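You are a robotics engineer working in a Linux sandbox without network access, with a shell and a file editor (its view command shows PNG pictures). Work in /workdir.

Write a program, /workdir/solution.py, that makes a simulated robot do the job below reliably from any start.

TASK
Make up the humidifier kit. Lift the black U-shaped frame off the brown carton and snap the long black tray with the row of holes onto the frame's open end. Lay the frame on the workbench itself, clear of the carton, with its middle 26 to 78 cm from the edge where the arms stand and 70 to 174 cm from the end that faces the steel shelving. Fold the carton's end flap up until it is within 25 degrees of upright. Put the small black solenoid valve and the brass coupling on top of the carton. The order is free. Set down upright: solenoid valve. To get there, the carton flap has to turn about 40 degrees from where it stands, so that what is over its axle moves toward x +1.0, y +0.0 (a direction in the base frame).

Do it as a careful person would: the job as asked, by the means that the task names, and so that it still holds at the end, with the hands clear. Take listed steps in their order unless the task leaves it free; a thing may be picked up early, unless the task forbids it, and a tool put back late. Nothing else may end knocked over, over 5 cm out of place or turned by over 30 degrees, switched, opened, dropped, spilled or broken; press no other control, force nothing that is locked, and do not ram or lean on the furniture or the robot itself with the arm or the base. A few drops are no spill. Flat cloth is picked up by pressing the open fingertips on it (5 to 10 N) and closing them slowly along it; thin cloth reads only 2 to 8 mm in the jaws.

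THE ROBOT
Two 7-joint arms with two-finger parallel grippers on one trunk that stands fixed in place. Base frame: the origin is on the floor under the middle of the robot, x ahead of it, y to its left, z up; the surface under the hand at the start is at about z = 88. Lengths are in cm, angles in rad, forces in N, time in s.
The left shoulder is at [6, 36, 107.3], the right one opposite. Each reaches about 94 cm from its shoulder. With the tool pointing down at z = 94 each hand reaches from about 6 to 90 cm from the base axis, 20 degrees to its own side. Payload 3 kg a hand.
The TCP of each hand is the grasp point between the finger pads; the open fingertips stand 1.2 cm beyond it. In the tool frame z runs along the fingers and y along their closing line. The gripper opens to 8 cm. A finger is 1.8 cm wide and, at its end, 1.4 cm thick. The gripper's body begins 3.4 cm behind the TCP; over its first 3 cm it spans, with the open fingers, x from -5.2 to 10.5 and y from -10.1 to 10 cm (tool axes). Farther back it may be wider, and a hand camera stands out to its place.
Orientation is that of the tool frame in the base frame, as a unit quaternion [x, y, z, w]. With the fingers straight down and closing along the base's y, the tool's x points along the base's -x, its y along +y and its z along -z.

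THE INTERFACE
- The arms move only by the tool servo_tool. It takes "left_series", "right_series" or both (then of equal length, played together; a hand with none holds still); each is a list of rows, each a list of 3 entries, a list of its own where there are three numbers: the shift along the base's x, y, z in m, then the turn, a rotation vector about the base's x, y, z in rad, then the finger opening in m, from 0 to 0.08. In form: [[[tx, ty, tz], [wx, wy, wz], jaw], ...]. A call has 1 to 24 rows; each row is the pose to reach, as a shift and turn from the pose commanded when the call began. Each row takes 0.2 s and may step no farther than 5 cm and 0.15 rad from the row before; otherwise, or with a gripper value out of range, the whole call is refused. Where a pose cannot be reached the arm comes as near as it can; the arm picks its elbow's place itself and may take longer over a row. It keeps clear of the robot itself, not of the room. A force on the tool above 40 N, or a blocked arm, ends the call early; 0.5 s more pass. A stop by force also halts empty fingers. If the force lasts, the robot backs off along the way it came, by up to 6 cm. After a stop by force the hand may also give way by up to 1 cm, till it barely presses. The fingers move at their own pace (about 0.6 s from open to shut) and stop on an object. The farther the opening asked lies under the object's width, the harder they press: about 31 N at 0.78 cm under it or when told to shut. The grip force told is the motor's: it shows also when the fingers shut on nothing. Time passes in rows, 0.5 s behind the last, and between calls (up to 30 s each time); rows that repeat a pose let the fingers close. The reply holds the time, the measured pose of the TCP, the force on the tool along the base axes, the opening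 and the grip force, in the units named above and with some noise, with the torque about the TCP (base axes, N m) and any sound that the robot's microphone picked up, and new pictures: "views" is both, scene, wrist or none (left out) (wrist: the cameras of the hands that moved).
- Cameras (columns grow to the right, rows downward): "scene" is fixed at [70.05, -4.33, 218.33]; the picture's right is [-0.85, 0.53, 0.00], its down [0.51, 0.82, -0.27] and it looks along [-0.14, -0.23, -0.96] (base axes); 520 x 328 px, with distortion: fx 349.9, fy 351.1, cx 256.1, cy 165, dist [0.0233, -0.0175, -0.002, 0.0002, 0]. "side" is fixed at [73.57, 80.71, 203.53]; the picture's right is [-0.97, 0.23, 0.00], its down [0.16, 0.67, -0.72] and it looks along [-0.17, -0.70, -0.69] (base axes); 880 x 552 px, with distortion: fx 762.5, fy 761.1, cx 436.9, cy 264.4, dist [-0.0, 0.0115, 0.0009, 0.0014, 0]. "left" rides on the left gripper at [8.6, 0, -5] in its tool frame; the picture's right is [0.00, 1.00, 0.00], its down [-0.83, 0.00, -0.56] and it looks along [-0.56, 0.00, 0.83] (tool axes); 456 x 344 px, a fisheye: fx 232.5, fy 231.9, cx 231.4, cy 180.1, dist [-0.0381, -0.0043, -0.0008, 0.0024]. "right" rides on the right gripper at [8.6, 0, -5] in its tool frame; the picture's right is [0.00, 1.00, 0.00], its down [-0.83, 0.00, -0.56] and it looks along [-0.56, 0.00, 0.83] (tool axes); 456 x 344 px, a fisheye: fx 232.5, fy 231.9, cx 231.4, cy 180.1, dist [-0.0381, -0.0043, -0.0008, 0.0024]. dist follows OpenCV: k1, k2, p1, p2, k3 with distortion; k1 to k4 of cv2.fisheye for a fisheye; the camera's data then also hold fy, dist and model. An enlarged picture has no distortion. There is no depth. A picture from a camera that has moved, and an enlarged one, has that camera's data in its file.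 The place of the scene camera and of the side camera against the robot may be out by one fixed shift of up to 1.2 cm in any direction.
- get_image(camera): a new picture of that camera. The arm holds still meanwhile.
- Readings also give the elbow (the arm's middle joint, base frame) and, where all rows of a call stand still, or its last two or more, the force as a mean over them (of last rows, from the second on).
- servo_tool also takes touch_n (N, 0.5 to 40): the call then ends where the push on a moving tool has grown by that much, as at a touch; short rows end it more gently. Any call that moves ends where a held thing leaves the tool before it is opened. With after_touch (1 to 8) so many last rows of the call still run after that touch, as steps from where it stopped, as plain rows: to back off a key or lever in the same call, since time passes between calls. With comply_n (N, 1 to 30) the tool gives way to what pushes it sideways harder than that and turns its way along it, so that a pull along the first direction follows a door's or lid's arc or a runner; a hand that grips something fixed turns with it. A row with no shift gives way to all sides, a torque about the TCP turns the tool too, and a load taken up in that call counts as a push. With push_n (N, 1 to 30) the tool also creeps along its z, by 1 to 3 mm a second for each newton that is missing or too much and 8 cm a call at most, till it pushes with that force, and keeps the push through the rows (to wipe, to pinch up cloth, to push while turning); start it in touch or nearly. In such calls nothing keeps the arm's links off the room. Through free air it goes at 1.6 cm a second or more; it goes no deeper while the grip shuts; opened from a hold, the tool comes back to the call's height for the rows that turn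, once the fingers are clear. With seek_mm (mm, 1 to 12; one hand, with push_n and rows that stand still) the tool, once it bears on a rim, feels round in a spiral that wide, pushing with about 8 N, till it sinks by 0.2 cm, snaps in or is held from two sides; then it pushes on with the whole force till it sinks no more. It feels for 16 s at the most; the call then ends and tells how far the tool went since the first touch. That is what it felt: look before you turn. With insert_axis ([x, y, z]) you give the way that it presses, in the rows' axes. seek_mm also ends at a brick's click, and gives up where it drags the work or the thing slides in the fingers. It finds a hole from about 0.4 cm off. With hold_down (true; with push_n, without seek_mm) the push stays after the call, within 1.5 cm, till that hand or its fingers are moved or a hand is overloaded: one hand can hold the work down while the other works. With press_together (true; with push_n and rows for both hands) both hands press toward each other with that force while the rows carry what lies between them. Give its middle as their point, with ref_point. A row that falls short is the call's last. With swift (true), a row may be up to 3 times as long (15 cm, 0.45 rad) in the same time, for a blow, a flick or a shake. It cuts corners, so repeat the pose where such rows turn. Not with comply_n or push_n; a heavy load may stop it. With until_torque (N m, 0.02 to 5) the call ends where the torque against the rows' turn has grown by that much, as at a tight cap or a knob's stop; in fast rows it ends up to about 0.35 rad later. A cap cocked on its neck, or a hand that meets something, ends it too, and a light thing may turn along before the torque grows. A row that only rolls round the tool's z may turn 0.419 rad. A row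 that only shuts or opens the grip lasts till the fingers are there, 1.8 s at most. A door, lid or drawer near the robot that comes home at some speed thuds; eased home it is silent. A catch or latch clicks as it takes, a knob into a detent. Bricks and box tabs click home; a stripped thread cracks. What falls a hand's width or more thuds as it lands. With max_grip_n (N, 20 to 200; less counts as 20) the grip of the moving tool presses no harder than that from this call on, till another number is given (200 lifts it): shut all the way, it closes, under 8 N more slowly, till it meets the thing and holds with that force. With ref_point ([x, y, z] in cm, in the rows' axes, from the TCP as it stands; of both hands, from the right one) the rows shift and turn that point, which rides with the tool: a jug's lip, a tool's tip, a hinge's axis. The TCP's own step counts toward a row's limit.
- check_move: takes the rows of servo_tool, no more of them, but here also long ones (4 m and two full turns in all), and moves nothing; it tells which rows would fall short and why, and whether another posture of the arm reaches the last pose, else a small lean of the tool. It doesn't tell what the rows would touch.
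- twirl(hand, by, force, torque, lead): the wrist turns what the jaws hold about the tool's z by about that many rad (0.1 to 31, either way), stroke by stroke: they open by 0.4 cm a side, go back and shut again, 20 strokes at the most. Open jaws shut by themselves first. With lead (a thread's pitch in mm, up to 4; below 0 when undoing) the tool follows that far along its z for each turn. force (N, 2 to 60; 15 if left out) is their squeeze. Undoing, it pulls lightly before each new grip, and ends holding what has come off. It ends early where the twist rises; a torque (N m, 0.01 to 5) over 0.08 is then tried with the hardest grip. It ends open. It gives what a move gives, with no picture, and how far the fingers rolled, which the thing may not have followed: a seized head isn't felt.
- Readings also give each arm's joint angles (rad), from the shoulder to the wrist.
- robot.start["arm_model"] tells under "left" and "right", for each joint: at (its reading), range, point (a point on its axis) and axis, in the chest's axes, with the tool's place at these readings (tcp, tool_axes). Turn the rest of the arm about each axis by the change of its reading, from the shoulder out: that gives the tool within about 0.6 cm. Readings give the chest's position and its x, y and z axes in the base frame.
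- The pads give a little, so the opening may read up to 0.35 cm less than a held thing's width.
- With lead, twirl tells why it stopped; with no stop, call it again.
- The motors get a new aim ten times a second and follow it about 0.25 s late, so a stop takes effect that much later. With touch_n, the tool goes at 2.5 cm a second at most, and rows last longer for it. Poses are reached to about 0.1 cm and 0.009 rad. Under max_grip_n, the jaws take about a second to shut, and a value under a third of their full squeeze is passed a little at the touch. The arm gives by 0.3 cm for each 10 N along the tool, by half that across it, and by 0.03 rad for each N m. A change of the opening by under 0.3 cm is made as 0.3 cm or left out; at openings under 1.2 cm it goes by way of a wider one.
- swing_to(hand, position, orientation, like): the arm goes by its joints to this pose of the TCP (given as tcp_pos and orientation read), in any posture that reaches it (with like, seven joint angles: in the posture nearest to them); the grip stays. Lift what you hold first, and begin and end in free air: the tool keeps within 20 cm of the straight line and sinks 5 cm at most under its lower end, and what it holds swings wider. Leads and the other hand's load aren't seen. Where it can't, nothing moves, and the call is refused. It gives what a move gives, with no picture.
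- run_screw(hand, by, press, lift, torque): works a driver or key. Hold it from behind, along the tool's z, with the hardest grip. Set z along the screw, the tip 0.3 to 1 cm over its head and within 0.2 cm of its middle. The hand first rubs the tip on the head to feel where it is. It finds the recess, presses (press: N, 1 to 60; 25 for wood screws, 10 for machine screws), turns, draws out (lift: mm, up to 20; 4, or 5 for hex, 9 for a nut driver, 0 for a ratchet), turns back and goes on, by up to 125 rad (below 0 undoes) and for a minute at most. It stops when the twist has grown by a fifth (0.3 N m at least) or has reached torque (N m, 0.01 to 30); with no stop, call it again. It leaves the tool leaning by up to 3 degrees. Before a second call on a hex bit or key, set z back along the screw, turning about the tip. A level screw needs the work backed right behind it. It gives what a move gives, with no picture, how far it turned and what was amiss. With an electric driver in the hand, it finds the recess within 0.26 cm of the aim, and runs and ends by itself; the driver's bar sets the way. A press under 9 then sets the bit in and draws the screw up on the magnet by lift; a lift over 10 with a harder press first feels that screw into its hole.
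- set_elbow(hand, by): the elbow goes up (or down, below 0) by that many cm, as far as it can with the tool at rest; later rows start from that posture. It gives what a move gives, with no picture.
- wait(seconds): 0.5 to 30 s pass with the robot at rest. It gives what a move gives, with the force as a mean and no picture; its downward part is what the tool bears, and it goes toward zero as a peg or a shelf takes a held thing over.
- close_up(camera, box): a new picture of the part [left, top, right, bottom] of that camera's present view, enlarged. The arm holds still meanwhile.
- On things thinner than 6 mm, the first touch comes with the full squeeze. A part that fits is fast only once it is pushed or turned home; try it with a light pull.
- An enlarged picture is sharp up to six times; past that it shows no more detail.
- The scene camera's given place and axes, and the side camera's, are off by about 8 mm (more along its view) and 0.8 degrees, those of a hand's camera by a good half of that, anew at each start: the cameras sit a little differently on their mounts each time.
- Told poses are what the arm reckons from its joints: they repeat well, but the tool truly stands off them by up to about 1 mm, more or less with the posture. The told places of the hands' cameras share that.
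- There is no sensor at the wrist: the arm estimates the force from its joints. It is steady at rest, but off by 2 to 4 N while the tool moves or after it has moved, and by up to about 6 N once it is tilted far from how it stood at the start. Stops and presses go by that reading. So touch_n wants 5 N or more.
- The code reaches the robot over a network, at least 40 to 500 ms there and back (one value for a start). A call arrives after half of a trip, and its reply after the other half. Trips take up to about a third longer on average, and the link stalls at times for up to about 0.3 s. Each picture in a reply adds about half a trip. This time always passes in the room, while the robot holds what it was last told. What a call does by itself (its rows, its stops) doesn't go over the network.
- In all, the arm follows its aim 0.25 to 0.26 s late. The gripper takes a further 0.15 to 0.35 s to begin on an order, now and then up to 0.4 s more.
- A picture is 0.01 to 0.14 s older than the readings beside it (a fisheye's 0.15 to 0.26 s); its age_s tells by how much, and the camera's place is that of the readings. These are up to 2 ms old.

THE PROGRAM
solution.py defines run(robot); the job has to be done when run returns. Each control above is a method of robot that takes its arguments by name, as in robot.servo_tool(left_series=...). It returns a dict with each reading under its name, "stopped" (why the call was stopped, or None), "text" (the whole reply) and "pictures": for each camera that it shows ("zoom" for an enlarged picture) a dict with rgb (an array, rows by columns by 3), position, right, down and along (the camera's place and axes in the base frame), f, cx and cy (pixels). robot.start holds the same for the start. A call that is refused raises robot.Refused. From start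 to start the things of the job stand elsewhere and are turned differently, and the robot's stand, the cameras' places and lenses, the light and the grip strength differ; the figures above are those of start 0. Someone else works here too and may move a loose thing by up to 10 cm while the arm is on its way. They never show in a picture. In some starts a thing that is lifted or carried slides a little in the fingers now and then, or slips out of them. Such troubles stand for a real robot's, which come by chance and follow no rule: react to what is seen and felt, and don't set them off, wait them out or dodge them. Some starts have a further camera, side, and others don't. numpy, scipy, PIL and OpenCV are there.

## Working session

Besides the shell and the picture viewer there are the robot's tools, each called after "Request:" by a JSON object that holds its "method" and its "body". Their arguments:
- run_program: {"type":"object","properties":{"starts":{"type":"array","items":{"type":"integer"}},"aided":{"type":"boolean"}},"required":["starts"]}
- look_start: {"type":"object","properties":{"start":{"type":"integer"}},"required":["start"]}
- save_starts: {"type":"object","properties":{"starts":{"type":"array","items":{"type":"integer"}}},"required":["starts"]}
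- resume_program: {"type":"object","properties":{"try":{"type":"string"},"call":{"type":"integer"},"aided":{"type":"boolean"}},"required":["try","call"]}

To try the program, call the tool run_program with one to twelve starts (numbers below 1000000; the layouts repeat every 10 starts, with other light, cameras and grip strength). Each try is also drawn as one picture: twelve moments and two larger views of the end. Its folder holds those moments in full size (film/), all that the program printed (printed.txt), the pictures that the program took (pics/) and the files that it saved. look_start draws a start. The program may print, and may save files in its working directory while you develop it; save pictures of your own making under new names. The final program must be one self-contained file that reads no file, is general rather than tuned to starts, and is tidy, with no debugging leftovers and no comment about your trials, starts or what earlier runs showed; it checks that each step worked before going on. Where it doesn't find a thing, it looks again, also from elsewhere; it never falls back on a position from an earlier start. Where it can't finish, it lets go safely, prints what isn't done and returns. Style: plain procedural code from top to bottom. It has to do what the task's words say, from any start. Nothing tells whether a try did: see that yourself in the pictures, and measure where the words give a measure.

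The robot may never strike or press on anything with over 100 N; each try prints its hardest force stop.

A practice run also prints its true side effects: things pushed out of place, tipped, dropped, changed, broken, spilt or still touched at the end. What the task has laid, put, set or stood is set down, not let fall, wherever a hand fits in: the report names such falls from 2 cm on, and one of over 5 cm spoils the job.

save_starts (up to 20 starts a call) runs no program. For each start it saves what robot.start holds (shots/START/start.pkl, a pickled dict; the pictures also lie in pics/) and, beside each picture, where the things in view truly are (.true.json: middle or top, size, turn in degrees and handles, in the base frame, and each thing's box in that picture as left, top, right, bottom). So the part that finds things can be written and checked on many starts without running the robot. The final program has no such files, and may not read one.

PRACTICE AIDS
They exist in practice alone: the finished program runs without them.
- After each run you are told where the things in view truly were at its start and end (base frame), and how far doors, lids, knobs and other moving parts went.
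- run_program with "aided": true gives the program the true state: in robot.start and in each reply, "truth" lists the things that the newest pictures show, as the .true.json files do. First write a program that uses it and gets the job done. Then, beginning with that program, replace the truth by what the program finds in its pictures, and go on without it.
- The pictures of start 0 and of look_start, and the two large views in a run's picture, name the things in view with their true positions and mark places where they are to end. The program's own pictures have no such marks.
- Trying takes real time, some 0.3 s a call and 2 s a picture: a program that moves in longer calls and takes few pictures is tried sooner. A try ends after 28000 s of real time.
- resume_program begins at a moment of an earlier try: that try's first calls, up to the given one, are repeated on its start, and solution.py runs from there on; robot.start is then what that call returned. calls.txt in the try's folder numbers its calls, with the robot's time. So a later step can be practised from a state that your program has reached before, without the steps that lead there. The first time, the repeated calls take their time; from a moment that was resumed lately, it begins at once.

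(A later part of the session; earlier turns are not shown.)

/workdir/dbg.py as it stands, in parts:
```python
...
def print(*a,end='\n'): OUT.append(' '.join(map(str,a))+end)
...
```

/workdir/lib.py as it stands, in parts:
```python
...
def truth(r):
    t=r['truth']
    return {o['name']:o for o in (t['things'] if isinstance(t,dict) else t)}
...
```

```bash
cd /workdir && cat p5_job.py && cat dbg.py
```

```text
# ---------------------------------------------------------------- taking and setting down

GRIPS = {
    "frame": dict(point=(0, 17.2, 2.25), opening=6, force=200, widths={0: (2.7, 3.3)}, leans=(0,), flips=(0,)),
    "tray": dict(point=(0, 0, 0.4), opening=8, force=200, widths={0: (4.3, 4.65)}, leans=(0,), flips=(0, 180)),
    "valve": dict(point=(0, 0, 4.0), opening=7, force=25, widths={90: (2.8, 3.6), 0: (2.7, 4.2)},
                  leans=range(-60, 61, 10), flips=(0,)),
    "coupling": dict(point=(0, 0, 0.3), opening=8, force=25, widths={90: (4.8, 5.5), 0: (2.0, 3.3)},
                     leans=range(-60, 61, 10), flips=(0,)),
}
GRIPS["kit"] = GRIPS["frame"]
ROOM = {}


def slant(pose):
    """How far the tool leans from pointing straight down."""
    return 180 - tilt(pose)


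def off_bearing(hand, pose):
    return abs((heading((pose[0], pose[1] * DOWN.inv())) - bearing(hand, pose[0]) + 180) % 360 - 180)


def grips(hand, name, things):
    """Grips that keep clear of these things and let the thing be set down upright, the handiest first.

    Each is (cost, the thing's pose, the tool's pose in the thing's frame, the range of widths to expect).
    """
    spec, found = GRIPS[name], []
    solids = hand_solids(spec["opening"])
    sides = (0, 180) if len(spec["leans"]) > 1 else (0,)
    for (rank, (way, widths)), side, lean, flip in itertools.product(
            enumerate(spec["widths"].items()), sides, spec["leans"], spec["flips"]):
        pose = chain(PLACES[name], (np.zeros(3), turn("z", flip)))
        grip = np.array(spec["point"], float), turn("yz", lean, way + side) * DOWN
        grasp, standing = chain(pose, grip), chain(upright(name, (0, 0, 0), 0), grip)
        if (min(headroom(solids, grasp), at(standing, np.vstack(solids))[:, 2].min()) > 0.2
                and min(elbowroom(solids, raised(grasp, height), things) for height in (0, 2, 4)) > 0.8):
            cost = rank + (slant(grasp) + abs(lean)) / 30 + (off_bearing(hand, grasp) / 90) ** 2
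            found.append((cost, pose, grip, widths))
    return sorted(found, key=itemgetter(0))


def hover(name, pose, grip):
    """The tool's pose just short of the grip, with the fingertips a little above the thing."""
    grasp = chain(pose, grip)
    return withdrawn(grasp, (body(name, pose)[:, 2].max() + 2.7 - grasp[0][2]) / max(np.cos(np.radians(slant(grasp))), 0.6))


def take(robot, hand, name):
    set_jaw(robot, hand, GRIPS[name]["opening"])
    options = grips(hand, name, besides(name))
    _, pose, grip, widths = options[go(robot, hand, [[hover(name, *o[1:3]), chain(*o[1:3])] for o in options])]
    share, seen = judged([photo(robot, hand)], name, pose, FLAT / 2)
    if share < 0.4 or np.linalg.norm(seen[0] - pose[0]) > 1.2:
        raise Setback(f"the {name} is no longer where it was")
    move(robot, hand, hover(name, seen, grip), 1)
    if not move(robot, hand, chain(seen, grip), 0.4, touch_n=8):
        raise Setback(f"the fingers met something on their way to the {name}")
    set_jaw(robot, hand, 0, max_grip_n=GRIPS[name]["force"])
    if not widths[0] < NOW[hand + "_width"] < widths[1]:
        raise Setback(f"the fingers did not close on the {name} as they should")
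    HELD[hand] = name, inverse(grip)
    move(robot, hand, raised(tool(hand), 2), 0.7)


def note_pose(hand, pose):
    """Takes a held thing to be at this pose."""
    name = HELD[hand][0]
    HELD[hand], PLACES[name] = (name, chain(inverse(tool(hand)), pose)), pose


def check_load(robot, hand):
    """Looks at whether a small thing has slid or turned in the fingers."""
    name = HELD[hand][0]
    share, pose = polished([photo(robot, hand)], name, PLACES[name], np.array([0.7, 0.7, 0.7, 10, 10, 10]), tool(hand)[0])
    if share > SURE and np.abs(body(name, pose) - body(name, PLACES[name])).max() > 0.7:
        note_pose(hand, pose)


def let_go(robot, hand, opening):
    HELD.pop(hand, None)
    set_jaw(robot, hand, opening)
    move(robot, hand, withdrawn(tool(hand), 7), 1.5)


def set_down(robot, hand, spots):
    """Sets the held thing down in the first of these poses that the hand can get it to."""
    name, seat = HELD[hand]
    solids = hand_solids(GRIPS[name]["opening"])
    spots = [spot for spot in spots if elbowroom(solids, chain(spot, inverse(seat)), besides(name, "carton")) > 1.5][:60]
    goals = [chain(spot, inverse(seat)) for spot in spots]
    spot = spots[go(robot, hand, [[raised(goal, 2.5), goal] for goal in goals])]
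    if name in ("valve", "coupling"):
        check_load(robot, hand)
    goal = chain(spot, inverse(HELD[hand][1]))
    move(robot, hand, raised(goal, 2), 0.7)
    move(robot, hand, raised(goal, -0.3), 0.12, touch_n=6)
    let_go(robot, hand, GRIPS[name]["opening"])
    PLACES[name] = spot


def free_spots(hand, name, places, yaws, gap, cost):
    """Upright poses of the held thing at these places that leave a gap to the other things, the cheapest first."""
    solid, seat, ranked = [SHAPES[name]["corners"]], HELD[hand][1], []
    for place, yaw in itertools.product(places, yaws):
        spot = upright(name, place, yaw)
        grasp = chain(spot, inverse(seat))
        if np.linalg.norm(grasp[0][:2] - SHOULDERS[hand]) < 80 and off_bearing(hand, grasp) < 110:
            ranked.append((cost(spot) + off_bearing(hand, grasp) / 15, spot))
    things = besides(name) if places[0][2] == BENCH else besides(name, "carton")
    return [spot for _, spot in sorted(ranked, key=itemgetter(0))[:1500] if elbowroom(solid, spot, things) > gap]


def clutter(name, pose):
    """The share of the ground under a pose that did not look like bare bench in the survey."""
    low, high = SHAPES[name]["corners"].min(0) - 2, SHAPES[name]["corners"].max(0) + 2
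    ground = at(pose, box(np.linspace(low[0], high[0], 12), np.linspace(low[1], high[1], 12), (0,)))
    return 1 - np.nan_to_num(sample(ROOM["bare"], np.float32(ground[None, :, 1::-1] + (100, 0)))).mean()


def zone(margin):
    """Where the frame's middle has to lie, as ranges of x and y."""
    edge, end = ROOM["edge"], ROOM["end"]
    return (edge + 26 + margin, edge + 78 - margin), (end - 174 + margin, end - 70 - margin)


def put_on_bench(robot, hand):
    """Sets the held thing down on free bench nearby; the frame goes where it has to end."""
    name = HELD[hand][0]
    here = PLACES[name][0]
    if name in ("frame", "kit"):
        (xs, ys), yaws, gap = zone(6), range(-30, 61, 15), 3
    else:
        (xs, ys), yaws, gap = ((ROOM["edge"] + 18, 75), (-70, 35)), range(0, 360, 30), 4 if name == "tray" else 9
    places = box(np.arange(*xs, 1.5), np.arange(*ys, 4), (BENCH,))
    set_down(robot, hand, free_spots(hand, name, places, yaws, gap,
                                     lambda spot: np.linalg.norm(spot[0] - here) + 40 * clutter(name, spot)))


# ---------------------------------------------------------------- the steps of the job

def get_bearings(robot):
    """Learns how the cameras sit, and where the things and the bench's edges are."""
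    for hand in OTHER:
        set_jaw(robot, hand, 8)
        park(robot, hand)
    for hand in OTHER:
        learn_mount(photo(robot, hand))
    left = survey(robot, "left")
    for name in ("frame", "carton"):
        recognise(left, name, 34)
    right = survey(robot, "right")
    for name in ("coupling", "tray", "valve"):
        recognise(right, name, 34)
    ROOM["edge"] = edge = straight_edge(right, np.arange(12, 45, 0.4), np.arange(-70.0, -20), 0)
    ROOM["end"] = straight_edge(left, edge + np.arange(3.0, 48), np.arange(50, 125, 0.4), 1)
    ground = plane_grid(np.arange(0.0, 125), np.arange(-100.0, 100), BENCH)
    ROOM["bare"] = np.max([np.nan_to_num(sample(picture["maps"], pixels(picture, lens(picture), ground))[..., 3])
                           for picture in left + right], axis=0)
    for name, pose in PLACES.items():
        ROOM["bare"][np.all(np.abs(at(inverse(pose), ground.reshape(-1, 3)))[:, :2]
                            < SHAPES[name]["corners"].max(0)[:2] + 3, axis=1).reshape(ground.shape[:2])] = 1
    return True


def fold_flap(robot):
    """Pushes the flap up with the side of the shut fingers."""
    locate(robot, "carton")
    carton = PLACES["carton"]
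    pictures = look(robot, "right", at(carton, (-14.8, 0, 0)), 30, aims(10, heading(carton)))
    if pictures:
        PLACES["carton"] = carton = judged(pictures, "carton", carton, FLAT / 3)[1]
        if flap_angle(pictures[0]) < 23:
            return True
    start, end = ((at(carton, FLAP_AXLE + (x, 0, 3.4)), turn("z", heading(carton)) * DOWN) for x in (-6.5, -2.0))
    if elbowroom(hand_solids(0), end, besides("carton")) < 0.5:
        raise Setback("something is in the way at the flap")
    set_jaw(robot, "right", 0)
    go(robot, "right", [[start, end]])
    move(robot, "right", end, 0.35)
    move(robot, "right", start, 1)
    move(robot, "right", raised(start, 12), 3)
    return False


def right_tray(robot):
    """Tips a tray that lies on its side back on its feet, by pushing its upper flange."""
    pose = PLACES["tray"]
    push = unit(-pose[1].apply(UP) * (1, 1, 0))
    if tilt(pose) > 120:
        raise Setback("the tray lies upside down")
    flange = max((at(pose, (0, y, 2.4)) for y in (-3.5, 3.5)), key=lambda point: point[2])
    yaw = np.degrees(np.arctan2(push[1], push[0]))
    rotations = sorted((turn("z", yaw + side) * DOWN for side in (0, 180)), key=lambda r: off_bearing("right", (flange, r)))
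    strokes = [[(flange + ahead * push + rise * UP, rotation) for ahead, rise in ((-3.5, -0.6), (-0.9, -0.6), (4.6, 0.2))]
               for rotation in rotations]
    set_jaw(robot, "right", 0)
    for pose in strokes[go(robot, "right", strokes)][1:]:
        move(robot, "right", pose, 0.4, touch_n=10)
    move(robot, "right", raised(tool("right"), 8), 2)


def hold_frame(robot):
    """Holds the frame level over the carton, with room for the other hand at its open end and over the tray."""
    carton = PLACES["carton"][0]
    y = max(carton[1] + 1, body("tray", PLACES["tray"])[:, 1].max() + 30.5)
    place = np.array([np.clip(carton[0] + 3, 48, 58), y, BENCH + 17.5])
    if np.linalg.norm(PLACES["frame"][0] - place) > 2:
        go(robot, "left", [[chain((place, turn("z", 0)), inverse(HELD["left"][1]))]])


def measure_frame(robot):
    """Finds the held frame with the other hand's camera."""
    target = at(PLACES["frame"], (-5, -17.5, 0))
    pictures = [picture for roll in (0, 35)
                for picture in look(robot, "right", target, 26, [turn("yx", lean, roll) * DOWN for lean in (25, 13)])]
    if len(pictures) < 2:
        raise Setback("there is no room to look at the frame")
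    share, pose = polished(pictures, "frame", PLACES["frame"], np.array([0.5, 0.3, 0.8, 3, 3, 1.5]), tool("left")[0])
    if share < SURE:
        raise Setback("the frame is not to be seen in the hand")
    note_pose("left", fit(pictures, SHAPES["frame"], pose, besides("frame"), LOOSE, spans=(3, 2.5, 2, 2)))


def slide_in(robot, frame, offset):
    """Leads the tray between the frame's arms in short steps, and tells whether it got in without shifting the frame."""
    def goal(short):
        seat = TRAY_SEAT[0] + (offset[0], -short, offset[1]), TRAY_SEAT[1]
        return chain(chain(frame, seat), inverse(HELD["right"][1]))

    move(robot, "right", goal(5.5), 1)
    rest = tool("left")[0]
    for short in np.arange(4.9, 1.6, -0.35):
        move(robot, "right", goal(short), 1)
        if (tool("left")[0] - rest)[1] > 0.05:
            move(robot, "right", goal(5.5), 0.5)
            return False
    return True


def press_home(robot, inward):
    """Pushes until the snap is heard, then eases off; the other arm's give tells how hard the push is."""
    rest, snapped = tool("left")[0], False
    for _ in range(30):
        nudge(robot, "right", 0.25 * inward)
        snapped = "snap" in NOW["text"]
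        if snapped or -np.dot(NOW["right_wrist_force"], inward) > 36 or (tool("left")[0] - rest) @ inward > 1.5:
            break
    for _ in range(3):
        nudge(robot, "right", -1.7 * max((tool("left")[0] - rest) @ inward - 0.03, 0) * inward)
    return snapped


def snap_tray(robot):
    """Snaps the tray into the frame that the other hand holds, and lets go of it."""
    frame = PLACES["frame"]
    seated = chain(chain(frame, TRAY_SEAT), inverse(HELD["right"][1]))
    go(robot, "right", [[withdrawn(seated, 8), seated]])
    offsets = (0, 0), (0, -0.3), (0, 0.3), (0.25, 0), (-0.25, 0), (0, -0.6)
    if not any(slide_in(robot, frame, offset) for offset in offsets) or not press_home(robot, frame[1].apply([0, 1, 0])):
        move(robot, "right", withdrawn(tool("right"), 7), 0.7)
        raise Setback("the tray did not snap on")
    HELD["left"], PLACES["kit"] = ("kit", HELD["left"][1]), PLACES.pop("frame")
    del HELD["right"], PLACES["tray"]
    # The frame sags under the tray's weight; the fingers follow it so as not to catch the flanges.
    around_tray = chain(inverse(tool("left")), tool("right"))
    set_jaw(robot, "right", 8)
    move(robot, "right", chain(tool("left"), around_tray), 0.3)
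    move(robot, "right", withdrawn(tool("right"), 4), 0.4)
    move(robot, "right", withdrawn(tool("right"), 6), 2)


def join(robot):
    if "left" in HELD:
        hold_frame(robot)
    locate(robot, "tray")
    if tilt(PLACES["tray"]) > 30:
        right_tray(robot)
        return
    for name in ("valve", "coupling"):
        if name in PLACES and not grips("right", "tray", {name: PLACES[name]}):
            locate(robot, name)
            take(robot, "right", name)
            put_on_bench(robot, "right")
            return
    if "left" not in HELD:
        locate(robot, "frame")
        take(robot, "left", "frame")
    hold_frame(robot)
    measure_frame(robot)
    take(robot, "right", "tray")
    snap_tray(robot)


def make_kit(robot):
    """Snaps the tray on the frame and lays them on the bench."""
    if "kit" not in PLACES:
        join(robot)
        return False
    if "left" not in HELD:
        locate(robot, "kit")
        pose = PLACES["kit"]
        in_zone = all(low < value < high for value, (low, high) in zip(pose[0], zone(3)))
        if in_zone and tilt(pose) < 4 and elbowroom([SHAPES["kit"]["corners"]], pose, besides("kit")) > 1:
            return True
        take(robot, "left", "kit")
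    park(robot, "right")
    put_on_bench(robot, "left")
    return False


def put_on_carton(robot, name, x):
    locate(robot, name)
    if on_carton(PLACES[name][0], 3.5) and (name != "valve" or tilt(PLACES[name]) < 10):
        return True
    hand = hand_for(name)
    take(robot, hand, name)
    wanted = at(PLACES["carton"], (x, 0, 0))
    places = at(PLACES["carton"], box(np.arange(-10, 11, 2.5), (-5, 0, 5), (0,)))
    set_down(robot, hand, free_spots(hand, name, places, range(0, 360, 30), 3, lambda spot: np.linalg.norm(spot[0] - wanted)))
    return False


def put_coupling(robot):
    return put_on_carton(robot, "coupling", -5)


def put_valve(robot):
    return put_on_carton(robot, "valve", 5)


def free_hands(robot, keep=()):
    """Sets down what the hands hold, but for the things to keep, and opens the empty ones clear of everything."""
    for hand in ("right", "left"):
        if hand not in HELD:
            if elbowroom(hand_solids(NOW[hand + "_width"]), tool(hand), PLACES) < 1:
                let_go(robot, hand, max(JAWS[hand], min(8, NOW[hand + "_width"] + 3.5)))
            if JAWS[hand] < 8:
                set_jaw(robot, hand, 8)
        elif HELD[hand][0] not in keep:
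            put_on_bench(robot, hand)


def finish(robot):
    free_hands(robot)
    for hand in OTHER:
        park(robot, hand)
    return True


def achieve(robot, step, tries):
    """Repeats a step until it finds its part of the job done, and tells whether it has."""
    for _ in range(tries):
        try:
            free_hands(robot, ("frame", "kit") if step is make_kit else ())
            if step(robot):
                return True
        except (Setback, robot.Refused) as setback:
            print(f"Setback: {setback}.")
    return False


def run(robot):
    for memory in (MOUNTS, BENCH_COLOUR, PLACES, ROOM, NOW, HELD):
        memory.clear()
    NOW.update(robot.start)
    JAWS.update(left=8, right=8)
    steps = {"the flap is not up": (fold_flap, 4), "the frame is not laid with the tray on it": (make_kit, 12),
             "the coupling is not on the carton": (put_coupling, 7), "the valve is not on the carton": (put_valve, 7)}
    undone = list(steps)
    if achieve(robot, get_bearings, 3):
        for _ in range(2):
            undone = [words for words, (step, tries) in steps.items() if not achieve(robot, step, tries)]
    achieve(robot, finish, 3)
    print("Not done: " + "; ".join(undone) + "." if undone else "The kit is made up.")


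# ======== DEBUG
import pickle, time
NAMES={'frame':'new pad frame','kit':'new pad frame','tray':'clean distribution tray','valve':'solenoid valve','coupling':'brass coupling','carton':'water panel carton'}
LOG=[];TRUTH={};EV=[]
def show(ps): return f"{np.round(ps[0],2).tolist()} {np.round(ps[1].as_euler('xyz',degrees=True),1).tolist()}"
def terr(n,ps):
    t=TRUTH.get(NAMES[n])
    if not t: return ''
    c={'carton':(0,0,-2.5),'valve':(0,0,2.95)}.get(n,(0,0,0))
    return f" err{np.round(at(ps,c)-t['centre'],2).tolist()} y{t['yaw']} t{t['tilt']}"
OUT=[]
def print(*a,end='\n'): OUT.append(' '.join(map(str,a))+end)
def say(*a): print(f"[{NOW.get('time',0):.0f}|{len(LOG)}|c{CALLS[0]}]",*a)
CALLS=[0]
class Counted:
    def __init__(s,r): s.r=r;s.start=r.start;s.Refused=r.Refused
    def __getattr__(s,k):
        CALLS[0]+=1;return getattr(s.r,k)
_photo=photo
def photo(robot,hand):
    p=_photo(robot,hand)
    t=NOW.get('truth')
    if t is not None:
        TRUTH.clear();TRUTH.update({o['name']:o for o in (t['things'] if isinstance(t,dict) else t)})
    p['n']=len(LOG)
    LOG.append(dict(raw=NOW['pictures'][hand],hand=hand,tool=tool(hand),jaw=NOW[hand+'_width'],truth=dict(TRUTH),places=dict(PLACES),held=dict(HELD),
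        mounts={h:dict(m) for h,m in MOUNTS.items()},colour=dict(BENCH_COLOUR),time=NOW['time']))
    return p
_polished=polished;LAST=[]
def polished(pictures,name,guess,slack,pivot=None):
    r=_polished(pictures,name,guess,slack,pivot);LAST.append(r);return r
_recognise=recognise
def recognise(pictures,name,radius):
    LAST.clear();t=time.time();EV.append(('recognise',name,radius,[p['n'] for p in pictures],[p['aim'] for p in pictures],dict(PLACES)))
    r=_recognise(pictures,name,radius)
    say('rec',name,radius,r,[round(float(x[0]),2) for x in LAST] or round(float(LJ[0]),2),(show(PLACES[name])+terr(name,PLACES[name])) if r else '',f'{time.time()-t:.0f}s')
    return r
_judged=judged;LJ=[0]
def judged(pictures,name,guess,slack):
    r=_judged(pictures,name,guess,slack);LJ[0]=r[0]
    if np.array_equal(slack,FLAT/2):
        EV.append(('hover',name,pictures[0]['n'],guess));say('hover',name,round(r[0],2),np.round(r[1][0]-guess[0],2).tolist(),terr(name,r[1]))
    return r
_check_load=check_load
def check_load(robot,hand):
    LAST.clear();n=HELD[hand][0];b=PLACES[n];_check_load(robot,hand);EV.append(('load',n,len(LOG)-1,b))
    d=chain(inverse(b),LAST[-1][1])
    say('load',n,round(LAST[-1][0],2),'delta',show(d),'used' if PLACES[n] is LAST[-1][1] else 'kept',terr(n,PLACES[n]),'w',NOW[hand+'_width'])
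_measure_frame=measure_frame
def measure_frame(robot):
    LAST.clear();b=PLACES['frame']
    try:_measure_frame(robot)
    finally: EV.append(('air',len(LOG)-1,b));say('air',[round(float(x[0]),2) for x in LAST],'delta',show(chain(inverse(b),PLACES['frame'])),terr('frame',PLACES['frame']))
_slide_in=slide_in
def slide_in(robot,frame,offset):
    r=_slide_in(robot,frame,offset);say('slide',offset,r);return r
_nudge=nudge
def nudge(robot,hand,shift):
    _nudge(robot,hand,shift)
    if 'snap' in NOW['text']: say('SNAP',NOW['right_wrist_force'])
_snap_tray=snap_tray
def snap_tray(robot):
    _snap_tray(robot);say('snapped')
_move=move
def move(robot,hand,goal,pace,**o):
    if pace==0.3: say('sag',np.round(goal[0]-tool(hand)[0],2).tolist())
    a=tool('left')[0];r=_move(robot,hand,goal,pace,**o)
    if pace==0.4 and slant(goal)>70: say('out',np.round(tool('left')[0]-a,2).tolist())
    return r
_flap_angle=flap_angle
def flap_angle(p):
    r=_flap_angle(p);say('flap',r,TRUTH.get('carton flap',{}).get('now'));return r
_send=send
def send(robot,hand,poses,**o):
    try: return _send(robot,hand,poses,**o)
    finally:
        if NOW['stopped'] and not (o.get('touch_n')==6): say('STOP',hand,NOW['stopped'][:75],NOW[hand+'_tcp_pos'])
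        if 'thud' in NOW['text']: say('thud')
_take=take
def take(robot,hand,name):
    _take(robot,hand,name);say('took',name,'w',NOW[hand+'_width'],'g',NOW[hand+'_grasp_force'],'slant',round(slant(tool(hand))))
_set_down=set_down
def set_down(robot,hand,spots):
    n=HELD[hand][0];_set_down(robot,hand,spots);say('set',n,show(PLACES[n]))
_get_bearings=get_bearings
def get_bearings(robot):
    r=_get_bearings(robot);say('edges',round(ROOM['edge'],1),round(ROOM['end'],1));return r
_run=run
def run(robot):
    t=time.time()
    try: _run(Counted(robot))
    finally:
        say('real',round(time.time()-t));pickle.dump(dict(log=LOG,ev=EV,room=ROOM),open('data.pkl','wb'))
        open('log.txt','w').write(''.join(OUT))
        import sys;sys.stdout.write(''.join(l for l in OUT if l.startswith(('Setback','Not done','The kit')))[-400:])
```

```bash
cd /workdir && ls runs | tail -20 && cat runs/016_start15/log.txt | cut -c1-190 && ls runs/016_start15 && sed -n 1,5p runs/016_start15/calls.txt
```

```text
007_start1
008_start0
009_start3
010_start3
011_start0
011_start11
011_start12
011_start13
011_start14
011_start15
012_start0
013_start12
014_start12
015_start12
015_start13
016_start13
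016_start15
016_start24
016_start26
017_start15
[36|6|c22] rec frame 34 True [0.74, 0.5, 0.74, 0.5, 0.43, 0.1, 0.75] [47.72, 5.06, 95.82] [0.0, -0.0, -0.1] err[-0.28, -0.14, 0.02] y180.0 t90 20s
[36|6|c22] rec carton 34 True [0.94, 0.68, 0.29] [44.59, 7.94, 93.0] [-0.0, -0.0, -0.2] err[-0.51, -0.06, 0.0] y0.0 t0 2s
[70|10|c39] rec coupling 34 True [0.92, 0.81, 0.65, 0.93] [41.32, -72.57, 89.3] [0.0, -0.0, 67.0] err[0.12, 0.13, -0.1] y-113.0 t0 6s
[70|10|c39] rec tray 34 True [0.78, 0.53, 0.48, 0.79] [49.9, -24.83, 90.51] [0.0, -0.0, 0.3] 42s
[70|10|c39] rec valve 34 True [0.82, 0.47, 0.53, 0.81] [51.78, -34.44, 88.0] [0.0, -0.0, 6.5] err[0.08, -0.34, 0.05] y6.0 t0 17s
[70|10|c39] edges 25.6 94.0
[119|13|c49] rec carton 13 True 0.94 [45.07, 8.14, 93.0] [0.0, 0.0, 0.3] err[-0.03, 0.14, 0.0] y0.0 t0 0s
[124|14|c52] flap 47.0 45.0
[155|17|c69] rec carton 13 True 0.93 [45.53, 8.1, 93.0] [0.0, 0.0, 0.5] err[0.03, 0.1, 0.0] y0.0 t0 0s
[160|18|c72] flap 19.0 18.5
[176|21|c81] rec tray 13 True 0.76 [49.99, -25.0, 90.49] [-0.0, -0.0, 0.4] err[-0.01, -0.0, -0.01] y0.0 t0 0s
[193|24|c90] rec valve 13 True 0.79 [51.81, -34.49, 88.0] [0.0, 0.0, 7.4] err[0.11, -0.39, 0.05] y6.0 t0 0s
[200|25|c94] hover valve 0.63 [0.02, -0.11, -0.0]  err[0.14, -0.51, 0.05] y6.0 t0
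[210|25|c98] took valve w 3.2 g 24.7 slant 0
[216|26|c101] load valve 0.73 delta [0.01, 0.65, 0.16] [14.3, 0.6, 0.2] used  err[0.64, 0.06, 0.11] y90.0 t0 w 3.2
[226|26|c105] set valve [52.6, -42.0, 88.0] [0.0, 0.0, 90.0]
[243|29|c115] rec tray 13 True 0.77 [50.06, -25.01, 90.5] [0.0, -0.0, 0.2] err[0.06, -0.01, -0.0] y0.0 t0 0s
[264|32|c126] rec frame 13 True 0.76 [48.19, 5.36, 95.8] [-0.0, 0.0, -0.0] err[-0.21, 0.16, 0.0] y-180.0 t90 0s
[272|33|c130] hover frame 0.42 [0.03, -0.2, -0.0]  err[-0.19, -0.04, -0.0] y-180.0 t90
[279|33|c134] took frame w 3.01 g 41.1 slant 0
[291|35|c142] air [0.81] delta [0.12, 0.02, 0.22] [0.2, -0.2, 0.1]  err[-0.01, 0.07, 0.1] y-180.0 t90
[298|36|c146] hover tray 0.62 [-0.04, -0.01, 0.0]  err[0.01, -0.02, 0.0] y0.0 t0
[307|36|c150] took tray w 4.5 g 41.2 slant 0
[322|36|c163] slide (0, 0) True
Setback: the tray did not snap on.
[371|36|c195] set tray [49.6, -22.0, 90.5] [0.0, 0.0, 0.0]
[388|39|c206] rec tray 13 True 0.78 [49.62, -21.98, 90.5] [0.0, -0.0, 0.3] err[0.02, 0.02, -0.0] y0.0 t0 0s
[397|41|c212] air [0.81] delta [0.08, 0.04, -0.06] [0.2, -0.2, 0.2]  err[-0.06, 0.06, 0.08] y-180.0 t90
[404|42|c216] hover tray 0.59 [-0.03, -0.01, 0.0]  err[-0.02, 0.02, 0.0] y0.0 t0
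[413|42|c220] took tray w 4.5 g 40.9 slant 0
[429|42|c233] slide (0, 0) True
[444|42|c246] SNAP [-0.9, -23.7, -2.7]
[450|42|c250] sag [-0.16, -0.03, -0.48]
[454|42|c252] out [-0.01, 0.0, 0.0]
[455|42|c253] snapped
[475|42|c261] set kit [80.1, 14.0, 91.15] [-1.1, 0.0, 0.0]
[494|45|c275] rec kit 13 True [0.4, 0.68, 0.42, 0.68, 0.25, 0.21, 0.7] [80.02, 13.88, 91.14] [-1.1, 0.0, -0.3] err[-0.18, -0.02, -0.06] y180.0 t89 26s
[541|48|c286] rec coupling 13 True 0.9 [41.29, -72.73, 89.3] [0.0, 0.0, 67.0] err[0.09, -0.03, -0.1] y-113.0 t0 0s
[547|49|c290] hover coupling 0.88 [-0.15, 0.09, 0.0]  err[-0.07, 0.07, -0.1] y-113.0 t0
[555|49|c294] took coupling w 5.2 g 24.8 slant 0
[566|50|c298] load coupling 0.66 delta [-0.17, 0.19, 0.25] [-26.7, 0.3, -0.6] used  err[0.03, -0.36, 0.07] y-30.0 t0 w 5.2
[576|50|c302] set coupling [40.53, 8.23, 94.3] [0.0, 0.0, 150.0]
[592|53|c311] rec coupling 13 True 0.91 [40.14, 7.83, 94.3] [0.0, -0.0, 151.0] err[0.04, 0.03, -0.1] y-30.0 t0 0s
[610|56|c320] rec valve 13 True 0.87 [53.22, -41.99, 88.0] [-0.0, 0.0, 90.0] err[0.42, 0.01, 0.05] y90.0 t0 0s
[616|57|c324] hover valve 0.8 [-0.04, -0.0, -0.0]  err[0.38, 0.0, 0.05] y90.0 t0
[625|57|c328] took valve w 3.2 g 24.7 slant 0
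[633|58|c332] load valve 0.73 delta [-0.25, -0.19, -0.44] [6.4, 2.8, -3.4] used  err[0.9, 0.34, -0.48] y120.0 t0 w 3.2
[644|58|c336] set valve [50.53, 8.31, 93.0] [0.0, 0.0, 120.0]
[661|61|c346] rec valve 13 True 0.91 [50.14, 8.36, 93.0] [0.0, -0.0, 123.6] err[0.34, 0.26, 0.05] y123.0 t0 0s
[677|64|c356] rec carton 13 True 0.97 [45.62, 8.09, 93.0] [0.0, 0.0, 0.3] err[0.02, 0.09, 0.0] y0.0 t0 0s
[681|65|c359] flap 19.0 18.5
[705|68|c374] rec kit 13 True [0.41, 0.67, 0.41, 0.66, 0.25, 0.21, 0.69] [80.02, 13.87, 91.14] [-1.1, 0.0, -0.3] err[-0.18, -0.03, -0.06] y180.0 t89 25s
[753|71|c385] rec coupling 13 True 0.9 [40.15, 7.83, 94.3] [0.0, -0.0, 150.7] err[0.05, 0.03, -0.1] y-30.0 t0 0s
[769|74|c394] rec valve 13 True 0.89 [50.14, 8.34, 93.0] [0.0, -0.0, 123.7] err[0.34, 0.24, 0.05] y123.0 t0 0s
The kit is made up.
[776|74|c397] real 773
calls.txt
data.pkl
film
film.png
log.txt
pics
printed.txt
solution.py
1 1.5 s servo_tool
2 1.7 s check_move
3 5.1 s servo_tool
4 6.7 s servo_tool
5 6.9 s check_move
```

```bash
cd /workdir && sed -n 150,196p runs/016_start15/calls.txt | tr '\n' ';' ; echo; cat runs/017_start15/printed.txt | cut -c1-200 | head -60; cat e9.py; diff <(sed -n '/def press_home/,/^def snap/p' runs/016_start15/solution.py) <(sed -n '/def press_home/,/^def snap/p' p5_job.py)
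```

```text
150 306.7 s servo_tool;151 307.0 s check_move;152 311.2 s servo_tool;153 312.5 s servo_tool;154 313.5 s servo_tool;155 314.5 s servo_tool;156 315.5 s servo_tool;157 316.5 s servo_tool;158 317.5 s servo_tool;159 318.4 s servo_tool;160 319.4 s servo_tool;161 320.4 s servo_tool;162 321.4 s servo_tool;163 322.4 s servo_tool;164 323.5 s servo_tool;165 324.7 s servo_tool;166 325.9 s servo_tool;167 327.1 s servo_tool;168 328.2 s servo_tool;169 329.4 s servo_tool;170 330.6 s servo_tool;171 331.8 s servo_tool;172 332.9 s servo_tool;173 334.1 s servo_tool;174 335.3 s servo_tool;175 336.5 s servo_tool;176 337.6 s servo_tool;177 338.8 s servo_tool;178 340.0 s servo_tool;179 341.1 s servo_tool;180 342.3 s servo_tool;181 343.5 s servo_tool;182 344.6 s servo_tool;183 345.8 s servo_tool;184 347.0 s servo_tool;185 348.2 s servo_tool;186 349.4 s servo_tool;187 350.6 s servo_tool;188 351.7 s servo_tool;189 354.7 s servo_tool;190 356.9 s check_move;191 361.7 s servo_tool;192 362.6 s servo_tool;193 367.2 s servo_tool;194 369.2 s servo_tool;195 371.0 s servo_tool;196 371.3 s check_move;
1 [48.47, 26.44, 107.8] [48.81, -10.25, 105.76] [0.6, -1.2, 0.3] False ([48.8, -9.9, 105.8], 0.0, 90, [48.7, 9.2, 105.7], -180.0, [102.7, 108.7])
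2 [48.47, 26.44, 107.8] [48.85, -9.92, 105.78] [-0.5, -1.2, -1.9] False 
3 [48.47, 26.44, 107.8] [48.8, -9.73, 105.74] [0.1, -1.3, -0.8] False 
4 [48.48, 26.44, 107.8] [48.89, -9.52, 105.77] [0.6, -0.8, 0.5] False ([48.9, -9.2, 105.8], 0.0, 90, [48.7, 9.2, 105.7], -180.0, [102.7, 108.7])
5 [48.47, 26.44, 107.8] [48.85, -9.24, 105.8] [-0.9, -2.7, -0.2] False 
6 [48.47, 26.44, 107.8] [48.82, -8.92, 105.79] [0.0, -1.4, -0.6] False 
7 [48.54, 26.51, 107.76] [48.87, -8.73, 105.76] [0.7, -2.7, -0.3] False ([48.9, -8.4, 105.8], 0.0, 90, [48.8, 9.3, 105.7], -180.0, [102.7, 108.6])
8 [48.53, 26.56, 107.78] [48.9, -8.61, 105.73] [-0.4, -5.6, -0.8] False 
9 [48.56, 26.68, 107.8] [48.86, -8.51, 105.72] [-0.9, -8.1, -0.8] False 
10 [48.56, 26.78, 107.82] [48.91, -8.39, 105.71] [0.4, -14.9, -1.1] False ([48.9, -8.0, 105.7], 0.0, 90, [48.8, 9.6, 105.7], -180.0, [102.8, 108.6])
off right [ 48.83  -7.73 105.73] [ 48.95  -8.33 105.7 ]
11 [48.57, 26.84, 107.81] [48.95, -8.33, 105.7] [-0.7, -10.0, -2.2] False 
off right [ 48.83  -7.48 105.73] [ 48.97  -8.18 105.67]
12 [48.56, 26.96, 107.8] [48.97, -8.18, 105.67] [-0.8, -17.4, -2.9] False 
off right [ 48.83  -7.23 105.73] [ 49.01  -8.09 105.66]
13 [48.6, 27.06, 107.83] [49.01, -8.09, 105.66] [-0.6, -21.0, -1.9] False ([49.0, -7.7, 105.7], 0.0, 90, [48.9, 9.9, 105.6], -180.0, [102.7, 108.6])
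off right [ 48.83  -6.98 105.73] [ 49.02  -7.88 105.59]
14 [48.6, 27.14, 107.83] [49.02, -7.88, 105.59] [-1.0, -22.3, -1.3] True 
def run(robot):
    init(robot)
    S['jaw']['right']=0
    p=pose('right')[0]
    for i in range(1,20):
        r=go(robot,'right',p+[0,.25*i,0],hold=1,views='scene' if i%3==1 else 'none')
        s=''
        if i%3==1:
            T=truth(r);t=T.get('clean distribution tray',{});f=T.get('new pad frame',{});s=(t.get('centre'),t.get('yaw'),t.get('tilt'),f.get('centre'),f.get('yaw'),f.get('foot_top_z'))
        print(i,r['left_tcp_pos'],r['right_tcp_pos'],r['right_wrist_force'],'snap' in r['text'],s)
        if r['stopped'] or 'snap' in r['text']: break
```

```bash
cd /workdir && sed -n 1,60p lib.py | cut -c1-170; cat > e10.py <<'EOF'
def run(robot):
    r=robot.start;rest=r['left_tcp_pos']
    for i in range(1,26):
        r=robot.servo_tool(right_series=[[[0,0.0025,0],[0,0,0],0]]*2,views='scene' if i%4==1 else 'none')
        s=''
        if i%4==1:
            T=truth(r);t=T.get('clean distribution tray',{});f=T.get('new pad frame',{});s=(t.get('centre'),f.get('centre'))
        print(i,r['left_tcp_pos'],r['right_tcp_pos'],r['right_wrist_force'],r['right_width'],'snap' in r['text'],s)
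        if r['stopped'] or 'snap' in r['text'] or r['right_wrist_force'][1]<-36: break
EOF
cat lib.py e10.py > solution.py
```

```text
import numpy as np, cv2, pickle
from scipy.spatial.transform import Rotation as Rot
S={}
def note(r):
    S['r']=r
    if r.get('stopped'): print('STOPPED',r['stopped'][:90])
    return r
def pose(h):
    r=S['r']; return np.array(r[h+'_tcp_pos'],float), Rot.from_quat(r[h+'_orientation'])
def init(robot):
    S['r']=robot.start
    S['cmd']={h:pose(h) for h in ('left','right')}
    S['jaw']={h:robot.start[h+'_width'] for h in ('left','right')}
def axes(z,x):
    z=np.array(z,float);z/=np.linalg.norm(z);x=np.array(x,float);x-=z*(x@z);x/=np.linalg.norm(x)
    return Rot.from_matrix(np.c_[x,np.cross(z,x),z])
def down(yaw):
    return Rot.from_euler('z',yaw,degrees=True)*Rot.from_quat([0,1,0,0])
def go(robot,h,p=None,R=None,jaw=None,step=4.0,astep=0.13,hold=1,**kw):
    p0,R0=S['cmd'][h]
    p=p0 if p is None else np.array(p,float); R=R0 if R is None else R
    jaw=S['jaw'][h] if jaw is None else jaw
    d=p-p0; w=(R*R0.inv()).as_rotvec()
    n=max(1,int(np.ceil(max(np.linalg.norm(d)/step,np.linalg.norm(w)/astep))))
    fr=[(i+1)/n for i in range(n)]+[1.0]*hold
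    done=0
    while fr:
        part,fr=fr[:24],fr[24:]
        rows=[[list(d*(f-done)/100),list(w*(f-done)),jaw/100] for f in part]
        k=dict(kw)
        if fr: k.pop('views',None)
        r=note(robot.servo_tool(**{h+'_series':rows},**k))
        done=part[-1]
        S['jaw'][h]=jaw
        if r['stopped']:
            S['cmd']={k:pose(k) for k in ('left','right')}; return r
    S['cmd'][h]=(p,R)
    e=np.linalg.norm(pose(h)[0]-p)
    if e>0.5: print('off',h,p,pose(h)[0])
    return r
def swing(robot,h,p,R,like=None):
    k={} if like is None else {'like':like}
    r=note(robot.swing_to(hand=h,position=[float(a) for a in p],orientation=[float(a) for a in R.as_quat()],**k))
    S['cmd'][h]=pose(h)
    return r
def truth(r):
    t=r['truth']
    return {o['name']:o for o in (t['things'] if isinstance(t,dict) else t)}
def proj(c,P):
    P=np.atleast_2d(np.array(P,float))-c['position']
    x,y,z=P@c['right'],P@c['down'],P@c['along']
    m=c.get('model')
    if m=='fisheye':
        r=np.hypot(x,y)+1e-9;t=np.arctan2(r,z);k=c['dist']
        td=t*(1+k[0]*t**2+k[1]*t**4+k[2]*t**6+k[3]*t**8);u,v=x*td/r,y*td/r
    else:
        u,v=x/z,y/z
        if m=='radial':
            k1,k2,p1,p2,k3=c['dist'];r2=u*u+v*v;g=1+k1*r2+k2*r2*r2+k3*r2**3
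            u,v=u*g+2*p1*u*v+p2*(r2+2*u*u),v*g+p1*(r2+2*v*v)+2*p2*u*v
```

Request:
{"method": "resume_program", "body": {"try": "016_start15", "call": 163, "aided": true}}

```text
start 15: the program ran to its end; ended at 340 s after 14 calls; force stops 0; side effects: pad frame is still touched; water tray is still touched; picture: runs/018_start15/film.png
truly, at the start (base frame, cm): new pad frame middle [48.0, 5.2, 95.8], turned 180.0 degrees; grey workbench top [77.0, -25.0, 88.0], turned -90.0 degrees; carton flap middle [26.1, 8.0, 89.7], turned to 45.0 degrees (shut 0.0, open 170.0); brass coupling middle [41.2, -72.7, 89.4], turned -113.0 degrees; water panel carton middle [45.1, 8.0, 90.5], turned 0.0 degrees; solenoid valve middle [51.7, -34.1, 90.9], turned 6.0 degrees; clean distribution tray middle [50.0, -25.0, 90.5], turned 0.0 degrees; tuck tongue middle [25.1, 8.0, 91.9], turned to -0.0 degrees (shut 0.0, open 95.0)
truly, at the end (base frame, cm): new pad frame middle [48.9, 10.0, 105.6], turned -180.0 degrees; grey workbench top [77.0, -25.0, 88.0], turned -90.0 degrees; carton flap middle [27.4, 7.9, 90.3], turned to 18.5 degrees (shut 0.0, open 170.0); brass coupling middle [41.2, -72.7, 89.4], turned -113.0 degrees; water panel carton middle [45.5, 8.0, 90.5], turned 0.0 degrees; solenoid valve middle [52.8, -42.0, 90.9], turned 90.0 degrees; clean distribution tray middle [49.0, -7.6, 105.6], turned 0.0 degrees; tuck tongue middle [27.5, 7.9, 92.7], turned to 0.3 degrees (shut 0.0, open 95.0); ink pad middle [60.4, 58.5, 88.6], turned -90.0 degrees; ink pad lid middle [67.8, 58.5, 88.2], turned to 180.0 degrees (shut 0.0, open 180.0)
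truly, parts that move: carton flap turns from 0 (shut) to 170 (open) degrees: 45 at the start, 18.5 to 45 on the way, 18.5 at the end; tuck tongue turns from 0 (shut) to 95 (open) degrees: -0 at the start, -0 to 0.3 on the way, 0.3 at the end; ink pad lid turns from 0 (shut) to 180 (open) degrees: 180 at the start, 180 to 180 on the way, 180 at the end
1 [48.47, 26.44, 107.8] [48.81, -10.25, 105.76] [0.6, -1.2, 0.2] 4.5 False ([48.8, -9.9, 105.8], [48.7, 9.2, 105.7])
2 [48.47, 26.44, 107.8] [48.86, -9.92, 105.79] [-0.4, -0.8, -1.6] 4.5 False 
3 [48.48, 26.44, 107.8] [48.83, -9.69, 105.74] [-0.1, -1.4, -0.8] 4.5 False 
4 [48.47, 26.44, 107.8] [48.86, -9.47, 105.8] [-0.2, -1.1, 0.5] 4.5 False 
5 [48.47, 26.44, 107.8] [48.82, -9.27, 105.73] [-0.5, -1.6, -0.8] 4.5 False ([48.8, -8.9, 105.8], [48.7, 9.2, 105.7])
6 [48.47, 26.44, 107.8] [48.8, -8.88, 105.75] [0.0, -0.9, 0.2] 4.5 False 
7 [48.53, 26.49, 107.72] [48.84, -8.72, 105.74] [0.6, -2.3, -0.2] 4.5 False 
8 [48.5, 26.6, 107.78] [48.83, -8.58, 105.72] [-1.0, -6.0, -1.7] 4.5 False 
9 [48.54, 26.71, 107.77] [48.9, -8.49, 105.75] [-0.7, -6.9, -2.3] 4.5 False ([48.9, -8.1, 105.8], [48.8, 9.5, 105.7])
10 [48.54, 26.78, 107.79] [48.9, -8.38, 105.67] [1.0, -10.0, -0.1] 4.5 False 
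11 [48.54, 26.87, 107.79] [48.94, -8.3, 105.69] [-0.3, -12.6, -1.8] 4.5 False 
12 [48.54, 27.02, 107.78] [48.95, -8.13, 105.65] [-1.5, -16.7, -2.9] 4.5 False 
13 [48.57, 27.1, 107.79] [49.02, -8.04, 105.61] [-1.9, -19.9, -1.8] 4.5 False ([49.0, -7.7, 105.6], [48.9, 9.9, 105.6])
14 [48.58, 27.15, 107.82] [48.99, -7.91, 105.65] [-1.2, -22.2, -2.3] 4.5 True
```

```bash
cd /workdir && cat > e10.py <<'EOF'
def run(robot):
    r=robot.start
    print(r['left_tcp_pos'],r['right_tcp_pos'],r['right_wrist_force'],r['text'][:600])
    for i in range(1,16):
        r=robot.servo_tool(right_series=[[[0,-0.004,0],[0,0,0],0]]*2,views='scene' if i%4==1 else 'none')
        s=''
        if i%4==1:
            T=truth(r);t=T.get('clean distribution tray',{});f=T.get('new pad frame',{});s=(t.get('centre'),f.get('centre'))
        print(i,r['left_tcp_pos'],r['right_tcp_pos'],r['right_wrist_force'],r['right_width'],[l for l in r['text'].split('\n') if 'sound' in l or 'hear' in l or 'snap' in l],s)
EOF
cat lib.py e10.py > solution.py
```

```text
(no output)
```

Request:
{"method": "resume_program", "body": {"try": "016_start15", "call": 185, "aided": true}}

```text
start 15: the program ran to its end; ended at 366 s after 15 calls; force stops 0; side effects: water tray tipped; pad frame is still touched; water tray is still touched; picture: runs/019_start15/film.png
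truly, at the start (base frame, cm): new pad frame middle [48.0, 5.2, 95.8], turned 180.0 degrees; grey workbench top [77.0, -25.0, 88.0], turned -90.0 degrees; carton flap middle [26.1, 8.0, 89.7], turned to 45.0 degrees (shut 0.0, open 170.0); brass coupling middle [41.2, -72.7, 89.4], turned -113.0 degrees; water panel carton middle [45.1, 8.0, 90.5], turned 0.0 degrees; solenoid valve middle [51.7, -34.1, 90.9], turned 6.0 degrees; clean distribution tray middle [50.0, -25.0, 90.5], turned 0.0 degrees; tuck tongue middle [25.1, 8.0, 91.9], turned to -0.0 degrees (shut 0.0, open 95.0)
truly, at the end (base frame, cm): new pad frame middle [48.7, 9.3, 105.6], turned 180.0 degrees; grey workbench top [77.0, -25.0, 88.0], turned -90.0 degrees; carton flap middle [27.4, 7.9, 90.3], turned to 18.5 degrees (shut 0.0, open 170.0); brass coupling middle [41.2, -72.7, 89.4], turned -113.0 degrees; water panel carton middle [45.5, 8.0, 90.5], turned 0.0 degrees; solenoid valve middle [52.8, -42.0, 90.9], turned 90.0 degrees; clean distribution tray middle [48.9, -10.7, 105.8], turned -2.0 degrees; tuck tongue middle [27.5, 7.9, 92.7], turned to 0.3 degrees (shut 0.0, open 95.0); ink pad middle [60.4, 58.5, 88.6], turned -90.0 degrees; ink pad lid middle [67.8, 58.5, 88.2], turned to 180.0 degrees (shut 0.0, open 180.0)
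truly, parts that move: carton flap turns from 0 (shut) to 170 (open) degrees: 45 at the start, 18.5 to 45 on the way, 18.5 at the end; tuck tongue turns from 0 (shut) to 95 (open) degrees: -0 at the start, -0 to 0.3 on the way, 0.3 at the end; ink pad lid turns from 0 (shut) to 180 (open) degrees: 180 at the start, 180 to 180 on the way, 180 at the end
[48.6, 27.66, 107.79] [49.21, -6.62, 105.55] [-0.5, -37.0, -2.2] time: 348.2
left_tcp_pos: [48.6, 27.66, 107.79]
left_orientation: [-0.003, 1.0, 0.002, -0.001]
left_wrist_force: [0.6, 37.0, -2.4]
left_torque: [0.34, 0.01, 0.23]
left_width: 3.02
left_grasp_force: 41.3
left_joint angles: [0.049, -0.347, 0.136, 2.419, 0.049, 1.072, 0.161]
left_elbow: [2.89, 34.98, 139.81]
right_tcp_pos: [49.21, -6.62, 105.55]
right_orientation: [0.001, 0.706, 0.708, 0.003]
right_wrist_force: [-0.5, -37.0, -2.2]
right_torque: [0.27, -0.02, 0.13]
right_width: 4.5
right_grasp_force: 41.0
right_joint angles: [0.052, 0.037, 0.173, 2.466, 1.754, 1.429, -0.949]
right_elbow: [15.19, -
1 [48.62, 27.51, 107.77] [49.17, -6.8, 105.55] [0.7, -32.7, -1.9] 4.5 [] ([49.2, -6.5, 105.6], [48.9, 10.3, 105.5])
2 [48.58, 27.31, 107.77] [49.11, -6.99, 105.61] [-0.1, -26.4, -1.1] 4.5 [] 
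3 [48.6, 27.15, 107.77] [49.07, -7.11, 105.65] [0.0, -21.8, -2.3] 4.5 [] 
4 [48.57, 27.01, 107.78] [49.04, -7.28, 105.7] [0.6, -17.4, -1.8] 4.5 [] 
5 [48.55, 26.83, 107.76] [48.99, -7.45, 105.72] [1.2, -12.4, -0.4] 4.5 [] ([49.0, -7.1, 105.7], [48.8, 9.6, 105.6])
6 [48.53, 26.63, 107.78] [48.9, -7.66, 105.74] [2.3, -6.5, -1.5] 4.5 [] 
7 [48.52, 26.52, 107.75] [48.88, -7.83, 105.69] [1.0, -2.5, -0.4] 4.5 [] 
8 [48.54, 26.43, 107.75] [48.85, -8.1, 105.8] [-0.1, -0.7, -0.2] 4.5 [] 
9 [48.55, 26.45, 107.74] [48.85, -8.54, 105.76] [-0.4, -1.1, 0.1] 4.5 [] ([48.9, -8.2, 105.8], [48.7, 9.3, 105.6])
10 [48.56, 26.47, 107.75] [48.84, -8.98, 105.72] [-0.5, 0.3, 0.2] 4.5 [] 
11 [48.55, 26.44, 107.75] [48.87, -9.35, 105.76] [-1.5, -0.8, -0.8] 4.5 [] 
12 [48.54, 26.45, 107.75] [48.84, -9.73, 105.84] [-0.8, -0.6, -1.2] 4.5 [] 
13 [48.55, 26.44, 107.75] [48.88, -10.12, 105.79] [0.1, 1.0, -1.1] 4.5 [] ([48.9, -9.8, 105.8], [48.7, 9.3, 105.6])
14 [48.54, 26.44, 107.75] [48.87, -10.57, 105.73] [0.3, 1.2, -0.8] 4.5 [] 
15 [48.55, 26.45, 107.75] [48.89, -10.97, 105.73] [-0.3, -1.4, -0.6] 4.5 []
```

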